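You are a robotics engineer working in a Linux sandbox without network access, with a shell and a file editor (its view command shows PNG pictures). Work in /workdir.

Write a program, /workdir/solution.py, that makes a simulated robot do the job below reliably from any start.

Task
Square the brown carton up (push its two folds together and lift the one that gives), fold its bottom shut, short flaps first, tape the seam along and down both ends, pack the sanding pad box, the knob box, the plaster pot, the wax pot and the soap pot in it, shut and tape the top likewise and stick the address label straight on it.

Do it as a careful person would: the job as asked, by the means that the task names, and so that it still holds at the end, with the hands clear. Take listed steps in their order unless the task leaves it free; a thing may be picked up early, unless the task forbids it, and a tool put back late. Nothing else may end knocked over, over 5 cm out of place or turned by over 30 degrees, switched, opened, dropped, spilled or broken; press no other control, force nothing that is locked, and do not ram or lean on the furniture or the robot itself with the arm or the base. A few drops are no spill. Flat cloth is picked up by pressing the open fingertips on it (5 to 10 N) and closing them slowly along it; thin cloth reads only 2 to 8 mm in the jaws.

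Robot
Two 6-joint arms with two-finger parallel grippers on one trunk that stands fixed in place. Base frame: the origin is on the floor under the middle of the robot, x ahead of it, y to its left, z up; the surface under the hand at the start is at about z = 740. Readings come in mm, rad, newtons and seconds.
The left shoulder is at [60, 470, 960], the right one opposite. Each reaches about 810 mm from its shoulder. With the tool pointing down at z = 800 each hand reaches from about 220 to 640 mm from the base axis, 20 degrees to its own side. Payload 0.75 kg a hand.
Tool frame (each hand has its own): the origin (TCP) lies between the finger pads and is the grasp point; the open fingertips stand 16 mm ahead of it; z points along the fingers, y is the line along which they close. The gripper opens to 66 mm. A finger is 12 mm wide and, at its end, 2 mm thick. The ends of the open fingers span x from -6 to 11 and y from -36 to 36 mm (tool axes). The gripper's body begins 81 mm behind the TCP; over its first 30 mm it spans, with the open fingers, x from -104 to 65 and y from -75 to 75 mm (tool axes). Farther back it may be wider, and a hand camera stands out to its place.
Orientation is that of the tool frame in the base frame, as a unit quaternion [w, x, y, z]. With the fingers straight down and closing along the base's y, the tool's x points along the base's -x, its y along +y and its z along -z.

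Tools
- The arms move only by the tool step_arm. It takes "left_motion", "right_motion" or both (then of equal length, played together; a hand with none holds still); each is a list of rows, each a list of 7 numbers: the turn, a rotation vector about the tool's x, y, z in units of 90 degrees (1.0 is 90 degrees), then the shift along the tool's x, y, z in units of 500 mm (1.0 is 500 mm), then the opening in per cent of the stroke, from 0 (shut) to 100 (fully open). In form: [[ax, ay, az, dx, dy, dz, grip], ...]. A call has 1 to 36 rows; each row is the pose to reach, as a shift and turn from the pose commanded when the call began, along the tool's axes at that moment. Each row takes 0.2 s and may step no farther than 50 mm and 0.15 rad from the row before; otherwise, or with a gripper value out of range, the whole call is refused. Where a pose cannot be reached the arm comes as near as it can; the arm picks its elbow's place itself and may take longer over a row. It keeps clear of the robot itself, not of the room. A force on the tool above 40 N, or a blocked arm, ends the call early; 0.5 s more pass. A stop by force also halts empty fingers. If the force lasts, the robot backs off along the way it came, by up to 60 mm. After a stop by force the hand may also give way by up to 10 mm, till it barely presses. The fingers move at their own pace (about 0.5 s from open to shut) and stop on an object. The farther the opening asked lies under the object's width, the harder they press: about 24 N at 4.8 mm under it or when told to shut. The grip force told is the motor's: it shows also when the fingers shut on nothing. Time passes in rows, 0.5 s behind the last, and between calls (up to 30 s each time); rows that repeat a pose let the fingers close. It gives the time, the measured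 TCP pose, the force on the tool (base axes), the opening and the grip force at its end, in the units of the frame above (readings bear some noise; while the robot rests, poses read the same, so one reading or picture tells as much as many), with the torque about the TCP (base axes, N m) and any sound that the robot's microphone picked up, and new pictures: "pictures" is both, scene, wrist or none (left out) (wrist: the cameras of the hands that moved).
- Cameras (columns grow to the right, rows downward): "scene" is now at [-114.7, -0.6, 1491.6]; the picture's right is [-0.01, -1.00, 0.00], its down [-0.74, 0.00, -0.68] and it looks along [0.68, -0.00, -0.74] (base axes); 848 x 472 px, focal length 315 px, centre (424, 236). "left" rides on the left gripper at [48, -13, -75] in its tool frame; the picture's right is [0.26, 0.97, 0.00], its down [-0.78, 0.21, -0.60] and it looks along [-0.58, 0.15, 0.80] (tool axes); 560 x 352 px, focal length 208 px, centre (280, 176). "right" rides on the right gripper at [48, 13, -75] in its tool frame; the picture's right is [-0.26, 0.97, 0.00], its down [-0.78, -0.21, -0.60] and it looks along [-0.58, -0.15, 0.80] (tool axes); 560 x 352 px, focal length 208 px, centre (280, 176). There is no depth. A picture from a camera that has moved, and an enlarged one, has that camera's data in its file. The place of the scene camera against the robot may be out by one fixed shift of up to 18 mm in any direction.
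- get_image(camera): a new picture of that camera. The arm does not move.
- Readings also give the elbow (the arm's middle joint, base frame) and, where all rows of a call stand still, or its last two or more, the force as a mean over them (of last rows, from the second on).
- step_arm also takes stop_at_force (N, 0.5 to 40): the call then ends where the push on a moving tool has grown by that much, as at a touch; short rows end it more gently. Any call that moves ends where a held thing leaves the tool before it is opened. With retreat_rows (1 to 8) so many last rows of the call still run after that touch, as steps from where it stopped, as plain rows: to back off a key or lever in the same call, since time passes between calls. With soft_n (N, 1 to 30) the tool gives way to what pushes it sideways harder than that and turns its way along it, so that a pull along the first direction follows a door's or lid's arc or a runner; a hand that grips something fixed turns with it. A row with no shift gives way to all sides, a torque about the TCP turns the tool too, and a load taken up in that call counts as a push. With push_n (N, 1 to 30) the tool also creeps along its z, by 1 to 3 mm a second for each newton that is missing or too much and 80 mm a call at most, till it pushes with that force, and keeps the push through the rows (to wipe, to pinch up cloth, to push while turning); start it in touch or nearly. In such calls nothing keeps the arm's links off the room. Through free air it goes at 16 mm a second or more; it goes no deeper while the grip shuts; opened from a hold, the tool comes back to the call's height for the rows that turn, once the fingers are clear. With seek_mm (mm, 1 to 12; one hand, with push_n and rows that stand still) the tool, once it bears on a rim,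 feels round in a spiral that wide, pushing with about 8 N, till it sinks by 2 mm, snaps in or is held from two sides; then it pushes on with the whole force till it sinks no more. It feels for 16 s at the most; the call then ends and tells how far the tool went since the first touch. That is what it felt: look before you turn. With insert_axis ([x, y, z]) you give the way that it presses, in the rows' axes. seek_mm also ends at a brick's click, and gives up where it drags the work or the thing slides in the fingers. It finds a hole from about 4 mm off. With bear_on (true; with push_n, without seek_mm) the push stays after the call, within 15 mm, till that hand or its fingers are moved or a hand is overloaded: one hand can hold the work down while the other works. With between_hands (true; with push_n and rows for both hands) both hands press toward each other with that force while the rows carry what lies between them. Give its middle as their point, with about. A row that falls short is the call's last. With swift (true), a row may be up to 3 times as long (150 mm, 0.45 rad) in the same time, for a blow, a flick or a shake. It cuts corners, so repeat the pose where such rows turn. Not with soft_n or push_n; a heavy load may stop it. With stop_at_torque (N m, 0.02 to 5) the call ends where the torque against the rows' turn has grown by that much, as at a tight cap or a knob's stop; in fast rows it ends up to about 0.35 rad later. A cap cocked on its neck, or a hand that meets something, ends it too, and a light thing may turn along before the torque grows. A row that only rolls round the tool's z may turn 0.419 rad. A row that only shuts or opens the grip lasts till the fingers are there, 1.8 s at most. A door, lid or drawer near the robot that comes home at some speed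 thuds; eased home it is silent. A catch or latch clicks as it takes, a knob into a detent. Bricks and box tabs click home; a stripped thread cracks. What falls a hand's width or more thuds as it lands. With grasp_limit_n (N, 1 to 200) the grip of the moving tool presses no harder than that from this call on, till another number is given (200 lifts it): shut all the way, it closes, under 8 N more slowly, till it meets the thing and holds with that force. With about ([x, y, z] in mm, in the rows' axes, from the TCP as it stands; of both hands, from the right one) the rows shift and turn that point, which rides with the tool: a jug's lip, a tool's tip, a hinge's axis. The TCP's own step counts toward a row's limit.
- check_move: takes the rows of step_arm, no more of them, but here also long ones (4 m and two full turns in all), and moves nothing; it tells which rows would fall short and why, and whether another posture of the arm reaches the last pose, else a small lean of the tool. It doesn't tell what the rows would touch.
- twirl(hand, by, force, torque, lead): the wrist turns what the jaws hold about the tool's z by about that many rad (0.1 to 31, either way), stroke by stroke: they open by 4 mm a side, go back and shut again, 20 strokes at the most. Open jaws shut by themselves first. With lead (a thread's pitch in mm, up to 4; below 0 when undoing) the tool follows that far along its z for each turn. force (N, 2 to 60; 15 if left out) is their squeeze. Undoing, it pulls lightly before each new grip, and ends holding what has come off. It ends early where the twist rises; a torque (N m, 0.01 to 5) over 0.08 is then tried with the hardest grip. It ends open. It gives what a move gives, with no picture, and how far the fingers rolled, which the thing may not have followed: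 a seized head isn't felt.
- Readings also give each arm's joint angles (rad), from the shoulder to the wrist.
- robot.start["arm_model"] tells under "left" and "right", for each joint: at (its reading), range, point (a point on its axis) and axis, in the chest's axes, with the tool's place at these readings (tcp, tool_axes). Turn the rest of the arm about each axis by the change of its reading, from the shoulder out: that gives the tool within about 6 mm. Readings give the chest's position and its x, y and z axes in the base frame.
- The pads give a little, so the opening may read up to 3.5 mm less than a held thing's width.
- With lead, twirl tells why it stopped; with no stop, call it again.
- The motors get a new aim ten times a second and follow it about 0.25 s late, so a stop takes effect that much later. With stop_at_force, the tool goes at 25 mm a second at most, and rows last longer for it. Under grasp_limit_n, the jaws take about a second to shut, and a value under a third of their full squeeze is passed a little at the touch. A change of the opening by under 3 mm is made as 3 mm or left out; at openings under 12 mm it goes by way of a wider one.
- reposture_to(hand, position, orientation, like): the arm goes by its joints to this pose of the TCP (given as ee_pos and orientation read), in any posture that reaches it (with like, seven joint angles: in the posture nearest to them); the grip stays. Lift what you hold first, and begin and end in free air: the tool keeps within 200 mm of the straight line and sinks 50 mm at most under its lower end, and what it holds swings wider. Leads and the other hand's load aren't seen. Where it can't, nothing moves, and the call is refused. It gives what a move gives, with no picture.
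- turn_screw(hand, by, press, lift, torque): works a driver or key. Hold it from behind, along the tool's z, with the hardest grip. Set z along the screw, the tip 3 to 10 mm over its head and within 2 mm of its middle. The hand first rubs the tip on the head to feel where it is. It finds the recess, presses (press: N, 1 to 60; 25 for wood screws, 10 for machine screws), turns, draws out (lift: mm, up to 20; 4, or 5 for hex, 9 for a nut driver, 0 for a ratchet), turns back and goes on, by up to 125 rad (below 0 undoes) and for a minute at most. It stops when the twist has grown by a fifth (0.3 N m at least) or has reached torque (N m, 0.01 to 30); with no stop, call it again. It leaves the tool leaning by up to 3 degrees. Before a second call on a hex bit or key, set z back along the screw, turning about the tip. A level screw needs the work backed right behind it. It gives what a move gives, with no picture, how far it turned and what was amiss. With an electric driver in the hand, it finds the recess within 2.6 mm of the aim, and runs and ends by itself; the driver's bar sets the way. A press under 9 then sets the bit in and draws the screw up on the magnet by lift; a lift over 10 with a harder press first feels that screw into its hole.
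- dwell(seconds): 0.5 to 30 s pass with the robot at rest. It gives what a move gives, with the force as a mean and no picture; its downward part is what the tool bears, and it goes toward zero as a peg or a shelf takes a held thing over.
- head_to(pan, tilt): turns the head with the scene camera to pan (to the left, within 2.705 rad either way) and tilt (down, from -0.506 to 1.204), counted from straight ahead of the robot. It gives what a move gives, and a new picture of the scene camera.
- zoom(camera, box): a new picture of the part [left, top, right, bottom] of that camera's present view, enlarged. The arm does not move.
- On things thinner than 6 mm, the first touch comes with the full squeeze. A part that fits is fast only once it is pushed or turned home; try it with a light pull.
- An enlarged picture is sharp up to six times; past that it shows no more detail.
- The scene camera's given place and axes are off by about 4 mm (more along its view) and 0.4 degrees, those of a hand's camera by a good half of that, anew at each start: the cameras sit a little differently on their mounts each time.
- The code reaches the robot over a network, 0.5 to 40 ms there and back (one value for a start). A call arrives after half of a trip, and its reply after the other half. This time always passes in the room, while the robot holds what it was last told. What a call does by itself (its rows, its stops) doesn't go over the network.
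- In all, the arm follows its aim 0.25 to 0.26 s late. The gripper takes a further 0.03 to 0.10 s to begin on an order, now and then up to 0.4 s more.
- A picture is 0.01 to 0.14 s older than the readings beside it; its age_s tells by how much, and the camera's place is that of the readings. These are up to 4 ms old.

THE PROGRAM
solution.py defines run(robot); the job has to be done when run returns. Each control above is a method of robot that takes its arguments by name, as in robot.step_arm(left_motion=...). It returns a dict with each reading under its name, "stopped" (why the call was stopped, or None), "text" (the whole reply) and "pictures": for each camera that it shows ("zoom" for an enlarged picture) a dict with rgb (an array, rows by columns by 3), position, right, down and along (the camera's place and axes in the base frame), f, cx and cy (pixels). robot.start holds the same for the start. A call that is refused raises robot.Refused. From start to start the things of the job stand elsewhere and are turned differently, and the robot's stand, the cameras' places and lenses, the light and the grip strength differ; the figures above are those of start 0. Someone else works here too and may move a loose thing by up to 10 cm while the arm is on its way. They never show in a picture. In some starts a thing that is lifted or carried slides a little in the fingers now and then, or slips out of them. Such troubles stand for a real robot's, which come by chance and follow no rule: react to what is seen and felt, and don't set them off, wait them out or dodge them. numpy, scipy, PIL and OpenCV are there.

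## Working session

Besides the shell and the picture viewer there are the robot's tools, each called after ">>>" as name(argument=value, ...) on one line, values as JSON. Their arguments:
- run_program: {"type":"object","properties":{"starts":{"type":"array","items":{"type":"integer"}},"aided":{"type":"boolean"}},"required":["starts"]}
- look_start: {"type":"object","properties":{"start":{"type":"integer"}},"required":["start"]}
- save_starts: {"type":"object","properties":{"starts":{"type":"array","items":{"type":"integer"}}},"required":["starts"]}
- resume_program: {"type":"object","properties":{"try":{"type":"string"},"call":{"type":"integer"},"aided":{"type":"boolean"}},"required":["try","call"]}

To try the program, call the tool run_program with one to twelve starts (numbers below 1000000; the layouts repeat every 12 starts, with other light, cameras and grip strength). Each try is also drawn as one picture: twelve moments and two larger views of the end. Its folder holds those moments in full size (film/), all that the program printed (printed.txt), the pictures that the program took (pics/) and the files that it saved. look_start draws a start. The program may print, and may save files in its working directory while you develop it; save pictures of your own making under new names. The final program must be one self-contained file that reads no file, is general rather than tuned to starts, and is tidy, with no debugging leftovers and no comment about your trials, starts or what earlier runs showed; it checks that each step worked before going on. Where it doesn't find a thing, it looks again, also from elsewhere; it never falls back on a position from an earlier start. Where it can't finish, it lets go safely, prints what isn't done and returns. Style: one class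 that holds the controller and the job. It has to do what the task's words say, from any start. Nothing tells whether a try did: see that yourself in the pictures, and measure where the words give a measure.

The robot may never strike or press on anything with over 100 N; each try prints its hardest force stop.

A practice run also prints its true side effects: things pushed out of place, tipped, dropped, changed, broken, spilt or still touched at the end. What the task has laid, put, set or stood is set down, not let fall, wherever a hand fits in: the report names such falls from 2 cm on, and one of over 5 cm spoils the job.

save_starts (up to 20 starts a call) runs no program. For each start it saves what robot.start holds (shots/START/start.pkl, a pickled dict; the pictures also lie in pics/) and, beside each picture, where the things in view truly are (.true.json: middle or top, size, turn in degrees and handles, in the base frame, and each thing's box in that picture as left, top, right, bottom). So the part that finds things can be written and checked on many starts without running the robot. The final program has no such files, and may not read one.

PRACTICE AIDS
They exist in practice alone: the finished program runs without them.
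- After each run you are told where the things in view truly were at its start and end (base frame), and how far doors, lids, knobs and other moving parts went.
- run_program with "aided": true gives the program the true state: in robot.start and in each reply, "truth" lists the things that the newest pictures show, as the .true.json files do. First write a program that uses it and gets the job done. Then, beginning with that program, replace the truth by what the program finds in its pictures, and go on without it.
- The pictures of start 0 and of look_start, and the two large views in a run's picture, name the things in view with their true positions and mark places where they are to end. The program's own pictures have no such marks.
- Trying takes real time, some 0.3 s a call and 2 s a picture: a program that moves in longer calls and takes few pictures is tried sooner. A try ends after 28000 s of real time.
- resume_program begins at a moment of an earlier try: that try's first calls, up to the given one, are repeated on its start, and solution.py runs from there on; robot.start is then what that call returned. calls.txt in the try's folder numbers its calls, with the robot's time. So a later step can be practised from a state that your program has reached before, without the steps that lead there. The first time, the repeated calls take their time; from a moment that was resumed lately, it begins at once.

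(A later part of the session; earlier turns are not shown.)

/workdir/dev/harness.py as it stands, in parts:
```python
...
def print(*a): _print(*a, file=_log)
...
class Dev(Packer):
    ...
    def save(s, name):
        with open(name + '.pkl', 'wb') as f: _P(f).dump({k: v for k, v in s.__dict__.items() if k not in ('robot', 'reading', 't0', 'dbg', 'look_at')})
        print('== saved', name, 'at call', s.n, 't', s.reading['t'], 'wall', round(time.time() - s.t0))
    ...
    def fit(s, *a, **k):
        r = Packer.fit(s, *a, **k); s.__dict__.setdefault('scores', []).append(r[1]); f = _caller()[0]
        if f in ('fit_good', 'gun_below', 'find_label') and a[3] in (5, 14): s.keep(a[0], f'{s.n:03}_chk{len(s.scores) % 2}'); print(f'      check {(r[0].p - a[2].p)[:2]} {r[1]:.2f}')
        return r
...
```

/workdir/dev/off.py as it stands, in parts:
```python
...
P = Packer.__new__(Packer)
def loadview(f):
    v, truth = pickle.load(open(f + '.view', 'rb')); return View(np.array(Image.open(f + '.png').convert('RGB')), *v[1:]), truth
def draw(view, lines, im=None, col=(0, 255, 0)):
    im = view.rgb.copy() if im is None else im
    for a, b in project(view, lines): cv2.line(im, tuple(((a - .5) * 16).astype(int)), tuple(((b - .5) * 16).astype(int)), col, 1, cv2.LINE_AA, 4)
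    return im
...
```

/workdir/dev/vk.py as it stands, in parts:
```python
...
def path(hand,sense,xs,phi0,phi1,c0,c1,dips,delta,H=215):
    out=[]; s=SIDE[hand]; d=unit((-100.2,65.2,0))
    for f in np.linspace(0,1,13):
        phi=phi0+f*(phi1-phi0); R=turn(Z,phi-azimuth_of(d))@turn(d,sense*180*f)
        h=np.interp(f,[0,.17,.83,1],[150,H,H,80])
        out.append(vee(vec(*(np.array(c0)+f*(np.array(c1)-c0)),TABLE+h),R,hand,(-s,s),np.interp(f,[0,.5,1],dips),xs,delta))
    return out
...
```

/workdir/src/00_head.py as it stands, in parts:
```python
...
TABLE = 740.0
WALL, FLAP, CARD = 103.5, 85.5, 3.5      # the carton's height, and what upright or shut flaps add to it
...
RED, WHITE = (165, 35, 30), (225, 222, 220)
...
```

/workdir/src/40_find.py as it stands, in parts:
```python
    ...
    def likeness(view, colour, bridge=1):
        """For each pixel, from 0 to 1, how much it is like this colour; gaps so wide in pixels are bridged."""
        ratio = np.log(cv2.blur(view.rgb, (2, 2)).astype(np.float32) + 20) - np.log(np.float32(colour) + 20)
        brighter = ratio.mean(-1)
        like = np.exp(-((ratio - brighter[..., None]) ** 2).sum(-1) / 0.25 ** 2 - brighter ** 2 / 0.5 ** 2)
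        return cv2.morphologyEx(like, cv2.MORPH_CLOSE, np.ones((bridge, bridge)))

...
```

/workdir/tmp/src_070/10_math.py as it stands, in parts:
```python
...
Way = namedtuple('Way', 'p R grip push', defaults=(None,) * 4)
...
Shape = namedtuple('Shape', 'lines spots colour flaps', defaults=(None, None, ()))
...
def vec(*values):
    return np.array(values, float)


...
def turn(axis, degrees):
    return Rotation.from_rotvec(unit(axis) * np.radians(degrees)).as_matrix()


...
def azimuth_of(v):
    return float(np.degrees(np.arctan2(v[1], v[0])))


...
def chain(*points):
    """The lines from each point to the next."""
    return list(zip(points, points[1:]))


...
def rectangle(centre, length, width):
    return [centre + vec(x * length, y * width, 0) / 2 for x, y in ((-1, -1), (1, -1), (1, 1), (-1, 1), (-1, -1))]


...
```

```bash
cd /workdir; cat src/60_tape.py src/90_run.py; cat dev/harness.py dev/e1.py dev/e2.py dev/mk.sh
```

```text
    # ---------------------------------------------------------------- taping

    @staticmethod
    def over_handle(gun, height, ahead=0.0, grip=None):
        """The right hand over the lying gun's handle, with its large camera towards the handle's end."""
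        return Way(gun.p + gun.R @ (HANDLE + vec(ahead, 0, height)), frame(-Z, x=gun.R[:, 0]), grip)

    def take_gun(self):
        """Lift the gun by its handle; its head sinks until the handle rests against the gripper."""
        for _ in range(3):
            gun = self.see_gun()
            self.enter(right=[self.over_handle(gun, height) for height in (230, -6)], grip=70.0)
            self.move(right=self.over_handle(gun, 70))
            self.settle('right')
            seen = self.gun_below(gun)
            if seen:
                gun = seen
                self.move(right=self.over_handle(gun, -6), step=12)
                self.settle('right')
                self.move(right=Way(grip=0.0))
                if 17 < self.width('right') < 27:
                    break
                self.move(right=Way(grip=70.0))
            self.move(right=self.over_handle(gun, 230))
            self.park('right')
        else:
            raise Trouble('the tape gun could not be gripped')
        self.gun, self.held = self.gun or gun, GUN_IN_HAND
        self.load('right', self.put_gun_back)
        path = [self.over_handle(gun, *stage) for stage in ((60, 15), (120, 45), (165, 75), (260, 75))]
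        self.move(right=path, step=12)
        self.move(right=Way(R=turn(gun.R[:, 1], -32) @ path[-1].R))
        self.move(right=5 * [Way()], grasp_limit_n=14)
        self.move(right=5 * [Way()], grasp_limit_n=200)
        arm = self.arms['right']
        arm.contact, arm.weight, arm.bias = self.held.p + self.held.R @ ROLLER, 4.0, np.zeros(6)

    def gun_way(self, roller, travel, tilt, push=0 * Z):
        """The way point that holds the gun's roller there, with the handle leading at this tilt."""
        s, c = np.sin(np.radians(tilt)), np.cos(np.radians(tilt))
        R = np.c_[-s * Z - c * travel, c * Z - s * travel, np.cross(Z, travel)] @ self.held.R.T
        return tip_at(roller, R, None, push, self.arms['right'].contact)

    def put_gun_back(self):
        """Set the gun's head on the table and lower the handle until the gun lies where it lay."""
        gun = self.gun
        path = [self.over_handle(gun, height, 72) for height in (260, 165, 135)]
        self.enter(right=path)
        self.move(right=path[1], step=20)
        self.settle('right', within=3)
        self.move(right=path[2], step=8)
        self.arms['right'].weight = 0.0
        self.move(right=[self.over_handle(gun, *stage) for stage in ((92, 33), (46, 6), (8, -6))], step=10)
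        self.settle('right', within=3)
        self.move(right=self.over_handle(gun, -4, -8), step=4)
        self.move(right=Way(grip=70.0))
        self.unload('right')
        self.gun = None
        self.move(right=self.over_handle(gun, 200), step=25)
        self.park('right')

    def draw_tape(self, base):
        """Roll the tape up the right end, along the seam and down the left end, and tear it off there."""
        top, aside = (base + WALL + 2) * Z, np.zeros(3)

        def roller(along, up, tilt, inward=0.0, down=0.0):
            p, R = self.carton[:2]
            return self.gun_way(p + top + R @ (vec(along, 0, up) + aside), -R[:, 0], tilt,
                                R @ vec(-np.sign(along) * inward, 0, -down))

        def roll(*stages, step=4, steer=Y):
            self.move(right=[roller(*stage) for stage in stages], step=step)
            reached = (self.point('right', self.arms['right'].contact) - self.carton.p - top) @ self.carton.R
            aside[:] = np.clip(aside - 0.7 * steer * (reached - stages[-1][1] * Z), -22, 22)

        def steady(along, across, up, azimuth=-54, dip=45, grip=0.0, force=0.0):
            p, R = self.carton[:2]
            return tip_at(p + top + R @ vec(along, across, up), R @ frame(heading(azimuth, dip), x=-Z), grip, -force * Z)

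        self.enter(right=[roller(190, 30, 85), roller(150, -52, 85)])
        for force in (4, 5, 6):
            aside[:] = 0
            for along, up in ((175, -10), (165, -30)):
                self.move(right=roller(along, up, 85), step=15)
                self.wait(STILL)
                self.see_gun_in_hand()
            if ease('right', [roller(*stage) for stage in ((150, -52, 85), (119, 18, 80), (-165, -51, 40))]) < 0:
                raise Trouble('the tape gun hangs askew')
            self.move(right=roller(150, -52, 85), step=10)
            self.settle('right')
            self.rips = 0
            roll((135.5, -52, 85), (135.5, -52, 85, force))
            roll((135.5, -8, 85, force))
            self.see_carton(base, SHUT, None, 45)
            if self.rips:
                break
        else:
            raise Trouble('the tape does not take hold')
        roll((135.5, 4, 85, 3.5), (132, 17, 84, 2), (119, 18, 80), (114, 12, 72, 0, 6))
        roll((108, 12, 55, 0, 8), (90, 12, 55, 0, 8))
        roll((54, 12, 55, 0, 8), step=5)
        self.move(left=[steady(-78, 0, 18, 0, 42, 85.0), steady(-100, 15, 40, 0, 42), steady(-100, 100, 45, 0, 55),
                        steady(-70, 110, 45, -40, 58), steady(-10, 66, 25)], step=20)
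        self.move(left=steady(-10, 62, 0, force=10), step=6)
        roll((-30, 12, 55, 0, 8), step=8)
        roll((-105, 12, 48, 0, 8), step=8)
        roll((-140, 12, 44, 0, 8), (-165, 10, 40, 0, 6), (-162, -16, 40))   # well over, as the gun gives in the grip
        self.rips = 0
        for up in (-16, -26, -37, -44, -51):
            roll((-135.5, up, 40, 5), steer=Y + Z)
            if self.rips and up < -30:
                break
        roll((-135.5, up, 58, 3), step=5)
        self.move(right=[roller(-175, up + 8, 65), roller(-210, 12, 74)], step=10)
        aside[:] = 0
        self.move(left=steady(-10, 90, 40), right=roller(-195, 45, 78))
        self.shift(left=vec(-20, 150, 60))
        self.park('left')
        self.move(right=roller(150, 50, 85))

    @staticmethod
    def seam(base):
        return [(along, 0, base + WALL + 2) for along in range(-114, 115, 6)]

    @staticmethod
    def tape_seen(view, carton, track):
        """For each point of a line on the carton, whether it is more orange than the card on both sides."""
        points = np.array(track)[:, None] + np.outer((-48, -40, -10, -5, 5, 10, 40, 48), Y)
        colours = sample(cv2.blur(view.rgb, (3, 3)), project(view, carton.p + points @ carton.R.T)) + 10.0
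        orange = np.log(colours[..., 0] / colours[..., 2])
        return np.median(orange[:, 2:6], 1) - np.median(orange[:, [0, 1, 6, 7]], 1) > 0.15

    def check_tape(self, base):
        """See that the tape lies along the whole seam and down both ends."""
        carton, top = self.see_carton(base, SHUT), base + WALL + 2
        left, right = ([(along, 0, top - depth) for depth in range(8, 42, 4)] for along in (-123.5, 123.5))
        near = self.look_at(carton.p + top * Z, (290, 290, 120))
        behind = self.look_towards('right', carton.p + carton.R @ right[3], azimuth_of(carton.R[:, 0]) + 140, 35, 160)
        for part, view, track in (('seam', near, self.seam(base)), ('left end', near, left), ('right end', behind, right)):
            if (~self.tape_seen(view, carton, track)).sum() > 1:
                raise Trouble(f'tape is missing on the {part}')

    def seal(self, base):
        """Shut the long flaps and tape them."""
        self.shut_long_flaps(base)
        self.take_gun()
        self.draw_tape(base)
        self.put_gun_back()
        self.check_tape(base)


def run(robot):
    Packer(robot).work()

# ======================= dev harness =======================
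import json, pickle, time, os, sys, glob
from PIL import Image
np.set_printoptions(precision=1, suppress=True, linewidth=200)
_log = open('log.txt', 'w', buffering=1)
_print = print; DRY = False; OBST = {}
def print(*a): _print(*a, file=_log)
class _P(pickle.Pickler):
    def persistent_id(s, o): return (type(o).__name__, tuple(o)) if isinstance(o, tuple) and hasattr(o, '_fields') else None
class _U(pickle.Unpickler):
    def persistent_load(s, i): return globals()[i[0]](*i[1])
def _f(v): return '(' + ','.join(f'{x:.0f}' for x in v) + ')'
def _caller():
    f = sys._getframe(2); skip = ('call', 'move', 'shift', 'touch', 'roll', 'fit', 'found', '<lambda>', '<genexpr>', '<listcomp>', '<dictcomp>', 'find')
    while f.f_code.co_name in skip: f = f.f_back
    return f.f_code.co_name, f.f_lineno - f.f_code.co_firstlineno
class Dev(Packer):
    TRACE = ('slide_flat', 'open_flat', 'roll_up', 'carry_round', 'slide_into_place', 'roll_over', 'fold_short_flaps', 'shut_long_flaps', 'spread_long_flaps', 'take_gun', 'draw_tape', 'put_gun_back', 'pack', 'take_label', 'stick_label')
    def __init__(s, robot, load=None, stop=99):
        s.n = 0; s.truth = {}; s.t0 = time.time(); s.done = 0
        Packer.__init__(s, robot); s.note(robot.start)
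        if load: s.__dict__.update(_U(open('/workdir/runs/' + load + '.pkl', 'rb')).load())
        for h in HANDS: s.unload(h)
        s.stop = stop; s.count = 0
    def note(s, o):
        for t in o.get('truth') or []:
            s.truth[t['name']] = t; n = t['name']
            if 'centre' in t and ('carton' not in n or n == 'brown carton'):
                old = s.__dict__.setdefault('was', {}).get(n); s.was[n] = t
                step = s.__dict__.get('stepname', '')
                mine = n in step or (n == 'brown carton' and step[:3] in ('squ', 'sta', 'tur')) or ('gun' in n and 'tape' in step) or ('label' in n and 'label' in step)
                if old and not mine and (np.linalg.norm(vec(*t['centre']) - old['centre']) > (12 if 'carton' in n else 5) or abs(t.get('tilt', 0) - old.get('tilt', 0)) > 8):
                    print(f'   [{s.n}] MOVED', n, _f(old['centre']), old.get('yaw'), '->', _f(t['centre']), t.get('yaw'), t.get('tilt'))
    def call(s, control, **k):
        o = Packer.call(s, control, **k); s.n += 1; s.note(o)
        if o.get('stopped'): print(f'   [{s.n}] STOPPED', o['stopped'][:200])
        if control in ('step_arm', 'dwell'):
            for l in o['text'].split('\n'):
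                if l.strip() and not l.lower().startswith(('t:', 'stop', 'left_', 'right_', 'chest', 'head', 'left joints', 'right joints')): print(f'   [{s.n}] !!', l[:200])
        return o
    def save(s, name):
        with open(name + '.pkl', 'wb') as f: _P(f).dump({k: v for k, v in s.__dict__.items() if k not in ('robot', 'reading', 't0', 'dbg', 'look_at')})
        print('== saved', name, 'at call', s.n, 't', s.reading['t'], 'wall', round(time.time() - s.t0))
    def attempt(s, name, *a):
        s.count += 1
        if s.count <= s.done or s.count > s.stop: return True
        print('== step', s.count, name); s.stepname = name; ok = Packer.attempt(s, name, *a)
        if ok: s.done = s.count; s.save(f'c{s.count}')
        else: print('== FAILED', name); s.trace('fail', 0, HANDS)
        return ok
    def withdraw(s):
        s.trace('withdraw', 0, HANDS); Packer.withdraw(s); s.trace('withdraw', 1, HANDS)
    def keep(s, view, name):
        Image.fromarray(view.rgb).save(name + '.png'); pickle.dump((tuple(view._replace(rgb=None)), s.truth), open(name + '.view', 'wb')); return view
    def search(s, name, centre, size, find, hand=None):
        def traced(view):
            s.keep(view, f'{s.n:03}_see'); s.scores = []; r = find(view)
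            o = r if isinstance(r, dict) else {0: r if isinstance(r, Way) or r is None else r[0]}
            print(f'[{s.n}] see {name}', ' '.join('None' if w is None else f'{_f(w.p[:2])}{azimuth_of(w.R[:, 0]):.1f}' for w in o.values()), f'{max(s.scores):.2f}', r[1] if type(r) is tuple else '', '| true', s.true_of(name)); return r
        return Packer.search(s, name, centre, size, traced, hand)
    def fit(s, *a, **k):
        r = Packer.fit(s, *a, **k); s.__dict__.setdefault('scores', []).append(r[1]); f = _caller()[0]
        if f in ('fit_good', 'gun_below', 'find_label') and a[3] in (5, 14): s.keep(a[0], f'{s.n:03}_chk{len(s.scores) % 2}'); print(f'      check {(r[0].p - a[2].p)[:2]} {r[1]:.2f}')
        return r
    def tape_seen(s, view, carton, track):
        T = np.array(track); k = 'S' if len(T) > 9 else 'L' if T[0, 0] < 0 else 'R'
        if k != 'S': s.keep(view, f'{s.n:03}_tape{k}'); T = T[:1] + np.outer(np.arange(6, -60, -4), Z)
        print('      tape', k, ''.join('#' if b else '.' for b in Packer.tape_seen(view, carton, T))); return Packer.tape_seen(view, carton, track)
    def gap_seen(s, rim):
        r = Packer.gap_seen(s, rim); print('      gap seen', r); return r
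    def check_carton_unmoved(s):
        s.scores = []; old = s.look_at; s.look_at = lambda *a: s.keep(old(*a), f'{s.n:03}_unm')
        try: Packer.check_carton_unmoved(s)
        finally: del s.look_at; print(f'[{s.n}] unmoved {_caller()[0]}', ' '.join(f'{x:.2f}' for x in s.scores))
    def resemblance(s, *a):
        r = Packer.resemblance(s, *a); print(f'[{s.n}] resemblance {r:.2f}'); return r
    def see_gun_in_hand(s):
        s.scores = []; old = s.look_at; s.look_at = lambda *a: s.keep(old(*a), f'{s.n:03}_held')
        try: Packer.see_gun_in_hand(s)
        finally:
            del s.look_at; p, R = s.pose('right'); pickle.dump((p, R), open(f'{s.n:03}_held.pose', 'wb')); g = s.truth.get('red tape gun'); h = s.held
            t = f"[{s.n}] held {np.degrees(np.arctan2(h.R[2, 0], h.R[0, 0])):.1f} {_f(h.p)} {s.scores[-1]:.2f}"
            if g: G, H = (vec(*g['centre']) - p) @ R, (vec(*g['handles'][0]) - p) @ R; t += f" | true {np.degrees(np.arctan2((G - H)[2], (G - H)[0])):.1f} {_f(G)}"
            print(t)
    def true_of(s, name):
        t = s.truth
        if name in ('carton', 'opened carton'):
            for a, b in (('brown carton left wall', 'brown carton right wall'), ('brown carton', 'brown carton back wall')):
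                if a in t and b in t: return _f((vec(*t[a]['centre']) + t[b]['centre'])[:2] / 2) + str(t['brown carton']['yaw'])
            if 'brown carton' in t and name == 'carton':
                c = t['brown carton']; return _f(vec(*c['centre'][:2]) + (1 if c['centre'][2] > 850 else -1) * 86.75 * turn(Z, c['yaw'])[:2, 1]) + str(c['yaw'])
        k = {'flat carton': 'brown carton', 'tape gun': 'red tape gun', 'label': 'address label'}.get(name, name)
        return _f(t[k]['centre'][:2]) + str(t[k]['yaw']) if k in t else '?'
    def move(s, left=None, right=None, **k):
        f, line = _caller()
        try: Packer.move(s, left, right, **k)
        finally:
            if f in s.TRACE and not DRY: s.trace(f, line, [h for h, w in zip(HANDS, (left, right)) if w is not None])
    def trace(s, f, line, hands):
        t = f'[{s.n}] {f}:{line}'
        for h in hands:
            p, R = s.pose(h); a = s.arms[h]; c = p + R @ a.contact if a.contact.any() else s.point(h)
            if s.carton is not None and f in ('withdraw', 'fold_short_flaps', 'shut_long_flaps', 'spread_long_flaps', 'draw_tape', 'pack', 'stick_label'): c = (c - s.carton.p) @ s.carton.R
            t += f' | {h[0]}{_f(c)} e{_f(p - a.way.p)}{np.degrees(np.linalg.norm(rotvec(R @ a.way.R.T))):.0f}d F{_f(s.reading[h + "_ft_force"])} w{s.width(h):.0f}'
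        if not hasattr(s, 'overview'): return print(t)
        s.truth = {k: v for k, v in s.truth.items() if 'carton' not in k}
        centre, size = ((430, 0, 850), (330, 520, 250))
        if f in ('take_gun', 'put_gun_back', 'take_label'): centre, size = (420, -320, 850), (330, 420, 250)
        if f == 'pack': centre, size = (450, 180, 850), (330, 700, 250)
        v = s.look_at(vec(*centre), size); Image.fromarray(v.rgb).save(f'{s.n:03}_{f[:5]}{line}.jpg', quality=88); T = s.truth
        c = T.get('brown carton')
        if c and f not in ('take_gun', 'put_gun_back', 'take_label', 'pack'):
            t += f" || {_f(c['centre'])}{c['yaw']:.0f}/{c['tilt']} " + ' '.join(''.join(w[0] for w in k.split()[2:4]) + str(round(v['now'], 1 if abs(v['now']) < 4 else None)) for k, v in sorted(T.items()) if 'now' in v and (abs(v['now']) > 0.7) and not (k.endswith('wall') and 'left' not in k))
        if f in ('take_gun', 'put_gun_back', 'draw_tape') and 'red tape gun' in T and 'right' in hands:
            g = T['red tape gun']; p, R = s.pose('right'); G, H = vec(*g['centre']), vec(*g['handles'][0])
            if f == 'draw_tape' and s.carton is not None:
                d = unit(G - H); c = R @ s.held.R[:, 2]; c = unit(c - d * (c @ d)); a = turn(c, -11.25) @ d
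                t += f" ROL{_f((G + 141.5 * a - 50.5 * np.cross(c, a) - s.carton.p) @ s.carton.R)}"
            else: t += f" gun{_f((G - p) @ R)}{_f((H - p) @ R)}"
        if f == 'pack' and c and s.carton is not None:
            t += ' || ' + ' '.join(f"{g.name[:3]}{_f((vec(*k['centre']) - g.size[2] / 2 * Z - s.carton.p) @ s.carton.R)}{k['tilt']}" for g in GOODS if (k := T.get(g.name)) and k['centre'][1] < 230)
        if 'label' in f and (k := T.get('address label')): t += f" lab{_f(k['centre'])}{k['yaw']:.0f}/{k['tilt']}"
        print(t)
def run(robot):
    Dev(robot).work()
def run(robot):
    S = os.getcwd().split('start')[-1]
    Dev(robot,load=f'067_start{S}/c3',stop=6).work()
#!/bin/bash
# mk.sh [exp files] -> dev build; no args -> final build
cd /workdir
if [ $# -eq 0 ]; then cat src/[0-9]*.py > solution.py; else cat src/[0-8]*.py dev/harness.py "$@" > solution.py; fi
python -m py_compile solution.py
```

```bash
cd /workdir; for s in 24 31; do echo "== $s"; sed -n '/step 14/,$p' runs/071_start$s/log.txt | cut -c1-220 | head -50; done
```

```text
== 24
== step 14 stick the label on
[685] see carton (401,-38)-37.5 0.53  | true (403,-42)-39.0
[686] see label (451,-446)5.0 0.84  | true (449,-447)-85.0
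[688] take_label:15 | r(398,-512,824) e(-1,3,-1)1d F(-3,3,3) w33 lab(449,-447,815)-85/0
[692] take_label:17 | r(408,-473,816) e(1,-1,1)1d F(2,-2,-3) w33 lab(449,-447,815)-85/0
      check [0. 0.] 0.58
[697] take_label:21 | r(408,-471,818) e(1,0,3)1d F(-0,-5,8) w0 lab(449,-447,818)-85/0
[699] take_label:23 | r(405,-474,984) e(-2,-2,-1)1d F(-0,1,-3) w0 lab(444,-455,961)-83/28
      check [ 1.9 -1.9] 0.06
[704] stick_label:18 | r(-46,-58,146) e(-0,-0,0)1d F(-1,-3,3) w0 || (457,26,792)-39/90 bb90 bt90 ft90 lb90 lt90 lw89 rt90 lab(378,-70,877)-129/20
[706] unmoved stick_label 0.40 0.40
[707] stick_label:22 | r(-43,-57,114) e(2,-1,1)0d F(-0,3,-6) w0 || (457,26,792)-39/90 bb90 bt90 ft90 lb90 lt90 lw89 rt90 lab(383,-68,851)-127/7
[712] see label None 0.31  | true (380,-66)-127.0
Trying to stick the label on: the label is not seen.
[712] withdraw:0 | l(-516,352,254) e(-4,-1,-4)1d F(1,-0,1) w0 | r(-47,-57,114) e(-1,0,0)0d F(-1,-4,4) w0 || (457,26,792)-39/90 bb90 bt90 ft90 lb90 lt90 lw89 rt90
[722] withdraw:1 | l(-514,355,252) e(-1,-0,-6)1d F(-0,0,1) w33 | r(163,-529,258) e(-1,-0,-0)1d F(3,-3,3) w33 || (457,26,792)-39/90 
[724] see carton (401,-38)-37.5 0.52  | true (402,-41)-39.0
[725] see label (441,-442)5.7 0.82  | true (438,-444)-84.0
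[727] take_label:15 | r(388,-507,825) e(-1,5,1)1d F(-4,2,2) w33 lab(438,-444,815)-84/0
[731] take_label:17 | r(399,-471,815) e(2,-2,0)1d F(3,-2,-2) w33 lab(438,-444,815)-84/0
      check [-0.7  0. ] 0.51
[736] take_label:21 | r(397,-468,819) e(0,1,4)1d F(-0,-2,4) w0 lab(438,-444,818)-84/0
[738] take_label:23 | r(395,-471,983) e(-1,-2,-2)1d F(-1,-0,-3) w0 lab(434,-452,960)-83/28
      check [0.6 5.4] 0.04
[743] stick_label:18 | r(-44,-58,144) e(1,-2,-1)1d F(-0,-3,3) w0 || (457,26,792)-39/90 bb90 bt90 ft90 lb90 lt90 lw89 rt90 lab(378,-72,875)-129/20
[746] unmoved stick_label 0.40 0.40
[747] stick_label:22 | r(-45,-57,115) e(1,-0,1)1d F(1,3,-5) w0 || (457,26,792)-39/90 bb90 bt90 ft90 lb90 lt90 lw89 rt90 lab(381,-68,851)-127/7
[750] see label None 0.30  | true (381,-67)-127.0
Trying to stick the label on: the label is not seen.
[750] withdraw:0 | l(-514,354,251) e(-1,-1,-7)1d F(-0,-0,0) w33 | r(-47,-56,114) e(-0,1,0)0d F(1,3,-3) w0 || (457,26,792)-39/90 bb90 bt90 ft90 lb90 lt90 lw89 rt90
[760] withdraw:1 | l(-515,351,254) e(-4,-3,-4)1d F(2,2,0) w33 | r(163,-528,259) e(-1,1,1)1d F(2,-3,3) w33 || (457,26,792)-39/90 
[762] see carton (401,-38)-37.5 0.52  | true (402,-41)-39.0
[763] see label (431,-438)5.0 0.73  | true (429,-441)-84.0
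[765] take_label:15 | r(379,-504,825) e(-0,3,0)1d F(-4,2,4) w33 lab(429,-441,814)-84/0
[770] take_label:17 | r(387,-465,817) e(1,-1,2)0d F(2,-2,-0) w33 lab(429,-441,814)-84/0
      check [ 2.1 -0.7] 0.44
[774] take_label:21 | r(386,-462,815) e(0,2,-0)0d F(-1,1,2) w0 lab(418,-442,839)-85/49
[776] take_label:23 | r(386,-466,983) e(-1,-2,-2)1d F(-1,0,-4) w0 lab(427,-450,961)-84/28
      check [ 4.  -4.7] 0.03
[781] stick_label:18 | r(-45,-58,145) e(0,-1,-0)1d F(-1,-3,4) w0 || (457,26,792)-39/90 bb90 bt90 ft90 lb90 lt90 lw89 rt90 lab(377,-75,877)-130/20
[783] unmoved stick_label 0.43 0.43
[784] stick_label:22 | r(-43,-59,114) e(1,-3,0)0d F(0,4,-6) w0 || (457,26,792)-39/90 bb90 bt90 ft90 lb90 lt90 lw89 rt90 lab(382,-74,851)-127/6
[789] see label None 0.27  | true (380,-70)-128.0
Trying to stick the label on: the label is not seen.
[789] withdraw:0 | l(-515,351,254) e(-4,-3,-5)1d F(0,0,0) w33 | r(-46,-56,114) e(0,1,1)0d F(-1,-5,3) w0 || (457,26,792)-39/90 bb90 bt90 ft90 lb90 lt90 lw89 rt90
[799] withdraw:1 | l(-515,352,252) e(-3,-2,-6)1d F(-1,2,0) w33 | r(163,-528,259) e(-1,0,1)1d F(2,-3,2) w33 || (457,26,792)-39/90 
[801] see carton (401,-38)-37.5 0.53  | true (402,-41)-39.0
[802] see label (424,-437)3.7 0.71  | true (422,-440)-85.0
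[804] take_label:15 | r(369,-502,822) e(-1,3,-2)1d F(-2,2,3) w33 lab(422,-440,814)-85/0
[809] take_label:17 | r(382,-462,817) e(3,-0,2)1d F(2,-2,2) w33 lab(422,-440,814)-85/0
== 31
== step 14 stick the label on
[804] see carton (401,-35)-39.0 0.53  | true (400,-32)-40.0
[805] see label (448,-452)5.0 0.81  | true (447,-448)-84.0
[807] take_label:15 | r(393,-517,822) e(-2,4,-3)1d F(-4,3,4) w33 lab(447,-448,815)-84/0
[812] take_label:17 | r(405,-480,816) e(2,-2,1)1d F(2,-3,-4) w33 lab(447,-448,815)-84/0
      check [0. 0.] 0.67
[818] take_label:21 | r(405,-478,819) e(1,0,4)1d F(-2,-1,6) w0 lab(447,-448,818)-84/0
[820] take_label:23 | r(402,-480,984) e(-1,-2,-1)1d F(-2,-0,-4) w0 lab(443,-456,962)-82/28
      check [ 2.7 -2. ] 0.08
[825] stick_label:18 | r(-45,-61,148) e(-2,-4,3)1d F(-0,-4,3) w0 || (454,36,792)-40/90 bb90 bt90 ft90 lb90 lt90 lw88 rt90 lab(371,-64,878)-129/20
[828] unmoved stick_label 0.41 0.41
[829] stick_label:22 | r(-47,-55,115) e(0,3,2)1d F(1,2,-4) w0 || (454,36,792)-40/90 bb90 bt90 ft90 lb90 lt90 lw88 rt90 lab(376,-55,851)-127/7
[833] see label None 0.32  | true (376,-57)-127.0
Trying to stick the label on: the label is not seen.
[833] withdraw:0 | l(-525,337,256) e(-5,1,-2)1d F(-1,1,0) w0 | r(-47,-56,114) e(0,1,1)1d F(0,4,2) w0 || (454,36,792)-40/90 bb90 bt90 ft90 lb90 lt90 lw88 rt90
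[843] withdraw:1 | l(-522,338,253) e(-2,1,-5)1d F(0,0,0) w33 | r(181,-528,259) e(-2,-2,0)1d F(3,-2,2) w33 || (454,36,792)-40/90 
[845] see carton (401,-35)-39.0 0.52  | true (398,-30)-40.0
[846] see label (433,-450)5.7 0.73  | true (433,-446)-83.0
[848] take_label:15 | r(381,-517,823) e(-0,3,-2)1d F(-4,3,4) w33 lab(433,-446,814)-83/0
[853] take_label:17 | r(388,-479,817) e(-1,-3,2)0d F(4,-3,-4) w33 lab(433,-446,814)-83/0
      check [0. 0.] 0.51
[857] take_label:21 | r(388,-476,817) e(-1,0,2)1d F(-2,-3,7) w0 lab(433,-445,817)-83/0
[859] take_label:23 | r(387,-478,983) e(-2,-1,-2)0d F(-0,0,-3) w0 lab(430,-454,961)-82/29
      check [-0.7  2. ] 0.04
[864] stick_label:18 | r(-47,-60,147) e(-3,-2,2)1d F(0,-5,3) w0 || (454,36,792)-40/90 bb90 bt90 ft90 lb90 lt90 lw88 rt90 lab(372,-64,877)-130/20
[868] unmoved stick_label 0.41 0.41
[869] stick_label:22 | r(-46,-55,115) e(1,1,1)0d F(0,3,-5) w0 || (454,36,792)-40/90 bb90 bt90 ft90 lb90 lt90 lw88 rt90 lab(379,-58,851)-128/7
[874] see label None 0.29  | true (379,-61)-128.0
Trying to stick the label on: the label is not seen.
[874] withdraw:0 | l(-523,338,253) e(-2,1,-5)1d F(-1,0,0) w33 | r(-44,-57,114) e(1,-1,1)0d F(2,2,3) w0 || (454,36,792)-40/90 bb90 bt90 ft90 lb90 lt90 lw88 rt90
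[884] withdraw:1 | l(-523,337,256) e(-4,-0,-2)1d F(1,1,0) w33 | r(183,-526,258) e(1,-2,0)1d F(2,-4,3) w33 || (454,36,792)-40/90 
[886] see carton (401,-35)-39.0 0.53  | true (398,-30)-40.0
[887] see label (423,-447)5.7 0.70  | true (423,-444)-83.0
[889] take_label:15 | r(372,-513,823) e(1,4,-2)2d F(-3,3,3) w33 lab(423,-444,814)-83/0
[894] take_label:17 | r(378,-477,815) e(-0,-3,0)0d F(3,-3,-4) w33 lab(423,-444,814)-83/0
      check [1.4 0. ] 0.48
[898] take_label:21 | r(378,-473,818) e(-0,1,3)1d F(2,-5,5) w0 lab(423,-444,818)-83/0
[900] take_label:23 | r(375,-475,984) e(-3,-1,-1)1d F(-1,-0,-4) w0 lab(419,-452,963)-81/28
      check [0.7 1.3] 0.02
[905] stick_label:18 | r(-44,-62,149) e(-1,-5,4)1d F(0,-3,4) w0 || (454,36,792)-40/90 bb90 bt90 ft90 lb90 lt90 lw88 rt90 lab(373,-68,879)-129/20
[908] unmoved stick_label 0.42 0.42
[909] stick_label:22 | r(-46,-55,115) e(1,2,2)1d F(0,1,-2) w0 || (454,36,792)-40/90 bb90 bt90 ft90 lb90 lt90 lw88 rt90 lab(378,-58,851)-126/7
[914] see label None 0.32  | true (378,-62)-127.0
Trying to stick the label on: the label is not seen.
[914] withdraw:0 | l(-523,336,256) e(-4,-0,-2)1d F(0,1,1) w33 | r(-44,-58,114) e(1,-2,0)1d F(-0,-2,4) w0 || (454,36,792)-40/90 bb90 bt90 ft90 lb90 lt90 lw88 rt90
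[924] withdraw:1 | l(-522,338,252) e(-2,-0,-6)1d F(-1,1,0) w33 | r(182,-526,258) e(1,-2,0)1d F(1,-3,2) w33 || (454,36,792)-40/90 
[926] see carton (401,-35)-39.0 0.53  | true (398,-30)-40.0
[927] see label (412,-493)11.4 0.60  | true (413,-490)-77.0
[929] take_label:15 | r(367,-565,820) e(-1,3,-5)2d F(-3,4,3) w33 lab(413,-490,814)-77/1
[934] take_label:17 | r(371,-525,817) e(1,-1,2)0d F(4,-4,-5) w33 lab(413,-490,814)-77/1
```

```bash
cd /workdir; ls runs/071_start24/*_see.png | tail -20 | head -8; ls runs/071_start31/*_see.png | tail -20 | head -8; cat dev/off.py dev/mont.py; sed -n '/step 7/,$p' runs/071_start30/log.txt | cut -c1-220 | head -12;  sed -n '/step 6/,$p' runs/071_start33/log.txt | cut -c1-220 | head -32
```

```text
runs/071_start24/563_see.png
runs/071_start24/588_see.png
runs/071_start24/590_see.png
runs/071_start24/630_see.png
runs/071_start24/679_see.png
runs/071_start24/685_see.png
runs/071_start24/686_see.png
runs/071_start24/712_see.png
runs/071_start31/682_see.png
runs/071_start31/707_see.png
runs/071_start31/709_see.png
runs/071_start31/749_see.png
runs/071_start31/798_see.png
runs/071_start31/804_see.png
runs/071_start31/805_see.png
runs/071_start31/833_see.png
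# offline use: from off import *
import glob, os, sys, pickle, json
os.chdir('/workdir')
exec(''.join(open(f).read() for f in sorted(glob.glob('src/[0-8]*.py'))))
from PIL import Image
np.set_printoptions(precision=1, suppress=True, linewidth=200)
P = Packer.__new__(Packer)
def loadview(f):
    v, truth = pickle.load(open(f + '.view', 'rb')); return View(np.array(Image.open(f + '.png').convert('RGB')), *v[1:]), truth
def draw(view, lines, im=None, col=(0, 255, 0)):
    im = view.rgb.copy() if im is None else im
    for a, b in project(view, lines): cv2.line(im, tuple(((a - .5) * 16).astype(int)), tuple(((b - .5) * 16).astype(int)), col, 1, cv2.LINE_AA, 4)
    return im
def fmt(q): return (np.degrees(q)).round().astype(int).tolist()
def follow(h, path):
    span=max(np.linalg.norm(w.p-w.R[:,2]*199.7-SHOULDER*vec(1,SIDE[h],1)) for w in path)
    try: return f'ease {ease(h,path):.2f} span {span:.0f} '+' '.join(str(fmt(inverse(h,w.p,w.R))).replace(' ','') for w in (path if len(path)<4 else [path[0],path[len(path)//2],path[-1]]))
    except Trouble: return f'UNREACH span {span:.0f}'
import sys
from PIL import Image, ImageDraw
# mont.py out cols width files...
out,cols,w=sys.argv[1],int(sys.argv[2]),int(sys.argv[3]); ims=[Image.open(f).convert('RGB') for f in sys.argv[4:]]
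ims=[i.resize((w,int(i.height*w/i.width)),Image.LANCZOS) for i in ims]; h=max(i.height for i in ims)
W=Image.new('RGB',(w*cols,h*((len(ims)+cols-1)//cols)))
for k,i in enumerate(ims):
    ImageDraw.Draw(i).text((3,3),sys.argv[4+k].split('/')[-1],fill=(0,255,255)); W.paste(i,((k%cols)*w,(k//cols)*h))
W.save(out)
== step 7 pack the sanding pad box
[316] see carton (415,-18)-110.9 0.57  | true (410,-14)-111.0
[321] unmoved lift_into_place 0.47 0.47
   [324] MOVED brown carton (491,-43,792) -111.0 -> (454,31,800) -40.0 89
[324] carry_round:6 | l(313,45,908) e(2,2,0)0d F(-4,8,-2) w2 | r(498,-114,903) e(-2,-3,-5)1d F(-5,-5,-0) w2 || (454,31,800)-40/89 lb90 lw89 rb90 rt0.9
[326] carry_round:8 | l(314,43,899) e(3,0,5)1d F(0,-0,4) w2 | r(501,-114,895) e(1,-4,1)1d F(0,-1,4) w2 || (457,30,792)-39/90 lb90 lw89 rb90
[328] carry_round:9 | l(314,43,898) e(3,0,3)1d F(1,-1,2) w39 | r(500,-115,895) e(0,-4,0)1d F(-3,-2,-1) w40 || (457,30,792)-39/90 lb90 lw89 rb90
[330] carry_round:10 | l(313,44,972) e(3,1,-1)1d F(0,0,-3) w39 | r(500,-115,966) e(0,-4,-7)1d F(0,1,-3) w40 || (457,30,792)-39/90 lw89 rb90
[333] see carton (402,-40)-39.0 0.57  | true (403,-38)-39.0
[334] see sanding pad box (588,349)-66.5 (658,378)114.5 (507,314)0.0 (636,462)0.0 (471,393)0.0 0.76  | true (567,392)114.0
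[336] pack:6 | l(-129,434,83) e(0,-1,-2)1d F(1,-0,3) w66 || 
      check [ 2.6 -1.3] 0.18
== step 6 turn the carton over
[293] see carton (406,-33)-34.4 0.46  | true (402,-38)-36.0
      tape S #######################################
[295] see carton (405,-33)-34.7 0.45  | true (402,-38)-36.0
[297] roll_over:15 | l(339,126,845) e(-0,2,-1)0d F(1,-0,3) w66 | r(472,-188,845) e(-0,2,-1)0d F(1,-1,2) w66 || (350,-108,876)-36/90 lb90 lw89 rb90
[299] roll_over:16 | l(355,91,844) e(1,3,-2)1d F(-4,4,1) w66 | r(456,-156,843) e(-1,-1,-3)1d F(6,1,-3) w66 || (350,-108,876)-36/90 ft1.0 lb90 lw89 rb90
[302] unmoved roll_over 0.40 0.40
[303] roll_over:19 | l(359,79,844) e(1,2,-2)1d F(-4,11,5) w66 | r(454,-147,846) e(2,-4,-0)1d F(8,-8,-4) w66 || (355,-109,876)-35/90 bt0.8 lb90 lw89 rb90
[306] roll_over:20 | l(387,107,852) e(1,4,-2)1d F(2,8,1) w66 | r(433,-131,853) e(-2,2,-2)0d F(8,-7,-4) w66 || (490,-48,822)-113/92 lb90 lw89 rb90
[308] roll_over:22 | l(386,104,826) e(1,2,3)1d F(-5,16,9) w66 | r(433,-133,825) e(-2,-1,2)0d F(-3,-14,6) w66 || (489,-50,792)-113/90 lb90 lw89 rb90
[310] roll_over:23 | l(374,145,827) e(-2,-2,-0)0d F(3,-3,-4) w66 | r(443,-175,828) e(-2,1,1)0d F(7,2,-4) w66 || (488,-51,792)-113/90 lb90 lw89 rb90
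[312] roll_over:24 | l(370,140,1026) e(-6,-1,-4)0d F(1,0,-3) w66 | r(440,-170,1028) e(-3,1,-2)0d F(0,-0,-3) w66 || (488,-51,792)-113/90 lw89
[315] see carton (406,-13)-110.5 0.50  | true (407,-18)-113.0
      tape S .......#..#########################....
Trying to turn the carton over: the carton does not stand on its bottom.
[316] withdraw:0 | l(-464,-384,258) e(-1,-1,-0)1d F(3,1,2) w66 | r(577,6,257) e(-2,1,-1)1d F(2,-0,2) w66 || (488,-51,792)-113/90 
[322] withdraw:1 | l(-464,-385,254) e(-3,-0,-4)1d F(2,3,2) w66 | r(580,7,254) e(-1,-2,-4)1d F(-0,-2,2) w66 || (488,-51,792)-113/90 
[324] see carton (407,-14)-110.5 0.51  | true (408,-17)-113.0
      tape S .........##########################....
[326] see carton (407,-14)-110.5 0.51  | true (408,-17)-113.0
Trying to turn the carton over: the work lies out of reach.
[326] withdraw:0 | l(-464,-387,254) e(-3,-0,-4)1d F(2,3,2) w66 | r(580,6,254) e(-1,-2,-4)1d F(-0,-2,2) w66 || (488,-51,792)-113/90 
[332] withdraw:1 | l(-464,-386,253) e(-1,-0,-5)1d F(-1,1,2) w66 | r(577,5,257) e(-0,1,-1)1d F(2,-3,2) w66 || (488,-51,792)-113/90 
[334] see carton (407,-14)-110.5 0.51  | true (408,-17)-113.0
      tape S .........##########################....
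[336] see carton (407,-14)-110.5 0.53  | true (408,-17)-113.0
Trying to turn the carton over: the work lies out of reach.
[336] withdraw:0 | l(-464,-385,253) e(-1,-0,-5)1d F(-1,1,2) w66 | r(576,6,257) e(-0,1,-1)1d F(2,-3,2) w66 || (488,-51,792)-113/90 
[342] withdraw:1 | l(-467,-386,257) e(-1,3,-1)1d F(2,2,2) w66 | r(577,5,256) e(-1,1,-2)1d F(2,-2,2) w66 || (488,-51,792)-113/90 
[344] see carton (407,-14)-110.5 0.51  | true (408,-17)-113.0
      tape S .........##########################....
[346] see carton (407,-14)-110.5 0.51  | true (408,-17)-113.0
```

```bash
cd /workdir; sed -n '/step 7/,$p' runs/071_start30/log.txt | grep -E "see sand|check" | cut -c1-220; python dev/mont.py tmp/m.png 2 800 runs/071_start24/712_see.png runs/071_start31/833_see.png runs/071_start30/334_see.png runs/071_start33/315_see.png
```

```text
[334] see sanding pad box (588,349)-66.5 (658,378)114.5 (507,314)0.0 (636,462)0.0 (471,393)0.0 0.76  | true (567,392)114.0
      check [ 2.6 -1.3] 0.18
      check [ 0.6 -1.3] 0.19
[352] see sanding pad box (588,349)-66.5 (658,378)114.5 (507,314)0.0 (636,462)0.0 (471,393)0.0 0.76  | true (567,392)114.0
      check [ 3.3 -2. ] 0.18
      check [ 0.6 -1.3] 0.19
[367] see sanding pad box (588,349)-66.5 (658,378)114.5 (507,314)0.0 (636,462)0.0 (471,393)0.0 0.76  | true (567,392)114.0
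      check [ 3.3 -2. ] 0.17
      check [ 0.6 -0.7] 0.19
[385] see sanding pad box (589,349)-66.5 (659,378)114.5 (507,314)0.0 (636,462)0.0 (471,393)0.0 0.76  | true (567,392)114.0
      check [ 2.  -1.3] 0.18
      check [1.2 0.6] 0.18
[403] see sanding pad box (589,349)-66.6 (658,378)114.5 (507,314)0.0 (636,462)0.0 (471,393)0.0 0.76  | true (567,392)114.0
      check [ 2.  -1.3] 0.18
      check [3.3 2. ] 0.18
```

View /workdir/tmp/m.png

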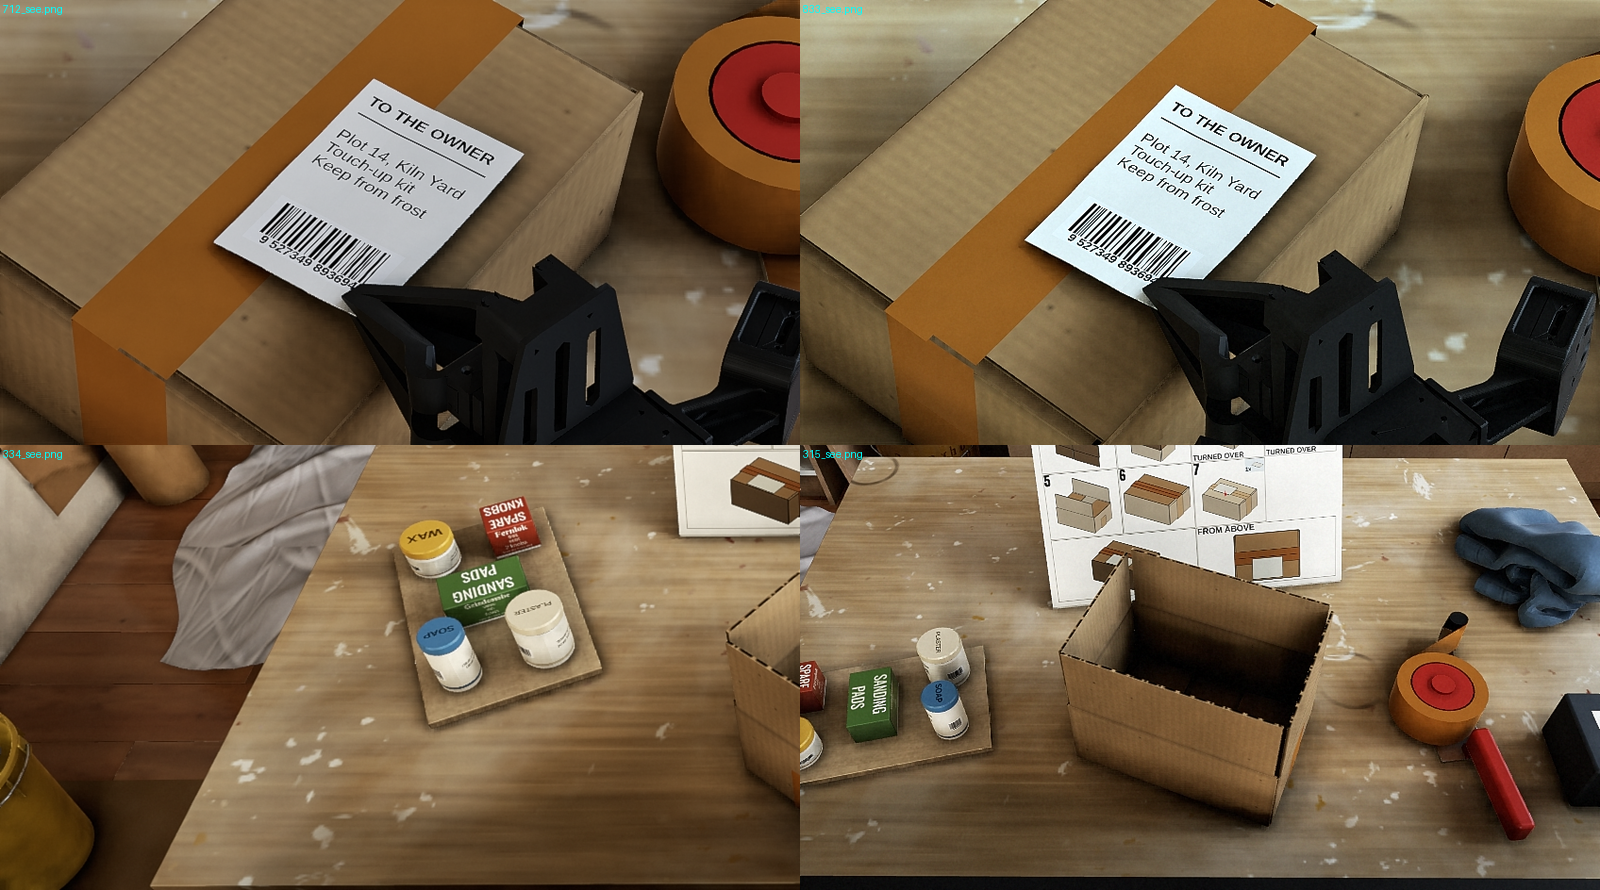

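```bash
cd /workdir; cat > tmp/l1.py <<'E'
import sys; sys.path.insert(0,'dev')
from off import *
ims=[]
for f,c in (('runs/071_start24/712_see',(401,-38,-37.5)),('runs/071_start31/833_see',(401,-35,-39))):
    v,t=loadview(f); R=turn(Z,c[2]); place=Way(vec(c[0],c[1],TABLE)+R@vec(0,-42,WALL+2),R)
    print(t['address label'])
    for raised in (0,10,16):
        corners = [corner + raised * (corner[0] < 0) * Z for corner in rectangle(0 * Z, 114, 76)]
        shape = Shape(chain(*corners), [0.9 * corner for corner in corners], WHITE)
        pose,sc=P.fit(v,shape,place,30,40,0.06); p2,s2=P.fit(v,Shape(shape.lines),place,30,40,0.06); print(raised,pose.p,azimuth_of(pose.R[:,0]),sc,p2.p,azimuth_of(p2.R[:,0]),s2)
        if raised==10: ims.append(draw(v,np.array(shape.lines)@pose.R.T+pose.p))
    ims.append(np.uint8(np.repeat(P.likeness(v,WHITE,9)[...,None],3,-1)*255))
Image.fromarray(np.vstack([np.hstack(ims[:2]),np.hstack(ims[2:])])).save('tmp/m.png')
E
python tmp/l1.py
```

```text
{'name': 'address label', 'centre': [380.0, -66.0, 851.0], 'size': [76.0, 114.0, 0.0], 'yaw': -127.0, 'tilt': 6, 'foot_top_z': [844.0, 857.0]}
0 [383.1 -63.3 845.5] -36.19325415145601 0.31890914941571247 [383.1 -63.3 845.5] -36.19325415145601 0.5129161310974785
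10 [381.2 -65.1 845.5] -33.780800277220976 0.30890014304299773 [381.2 -65.4 845.5] -33.780800277220976 0.49972670607017555
16 [374.  -62.  845.5] -33.88131918864744 0.34974890723936036 [374.  -62.  845.5] -33.88131918864744 0.563148055989787
{'name': 'address label', 'centre': [376.0, -57.0, 851.0], 'size': [76.0, 114.0, 0.0], 'yaw': -127.0, 'tilt': 6, 'foot_top_z': [844.0, 857.0]}
0 [382.3 -61.  845.5] -37.69325415145602 0.3273068666911361 [382.3 -61.  845.5] -37.69325415145602 0.5407369142820845
10 [380.4 -62.  845.5] -35.280800277220976 0.32673200438549993 [380.4 -62.  845.5] -35.280800277220976 0.5401076373593746
16 [373.3 -59.  845.5] -34.67768680866221 0.3537307175436568 [379.2 -63.6 845.5] -34.67768680866221 0.5278728627611653
```

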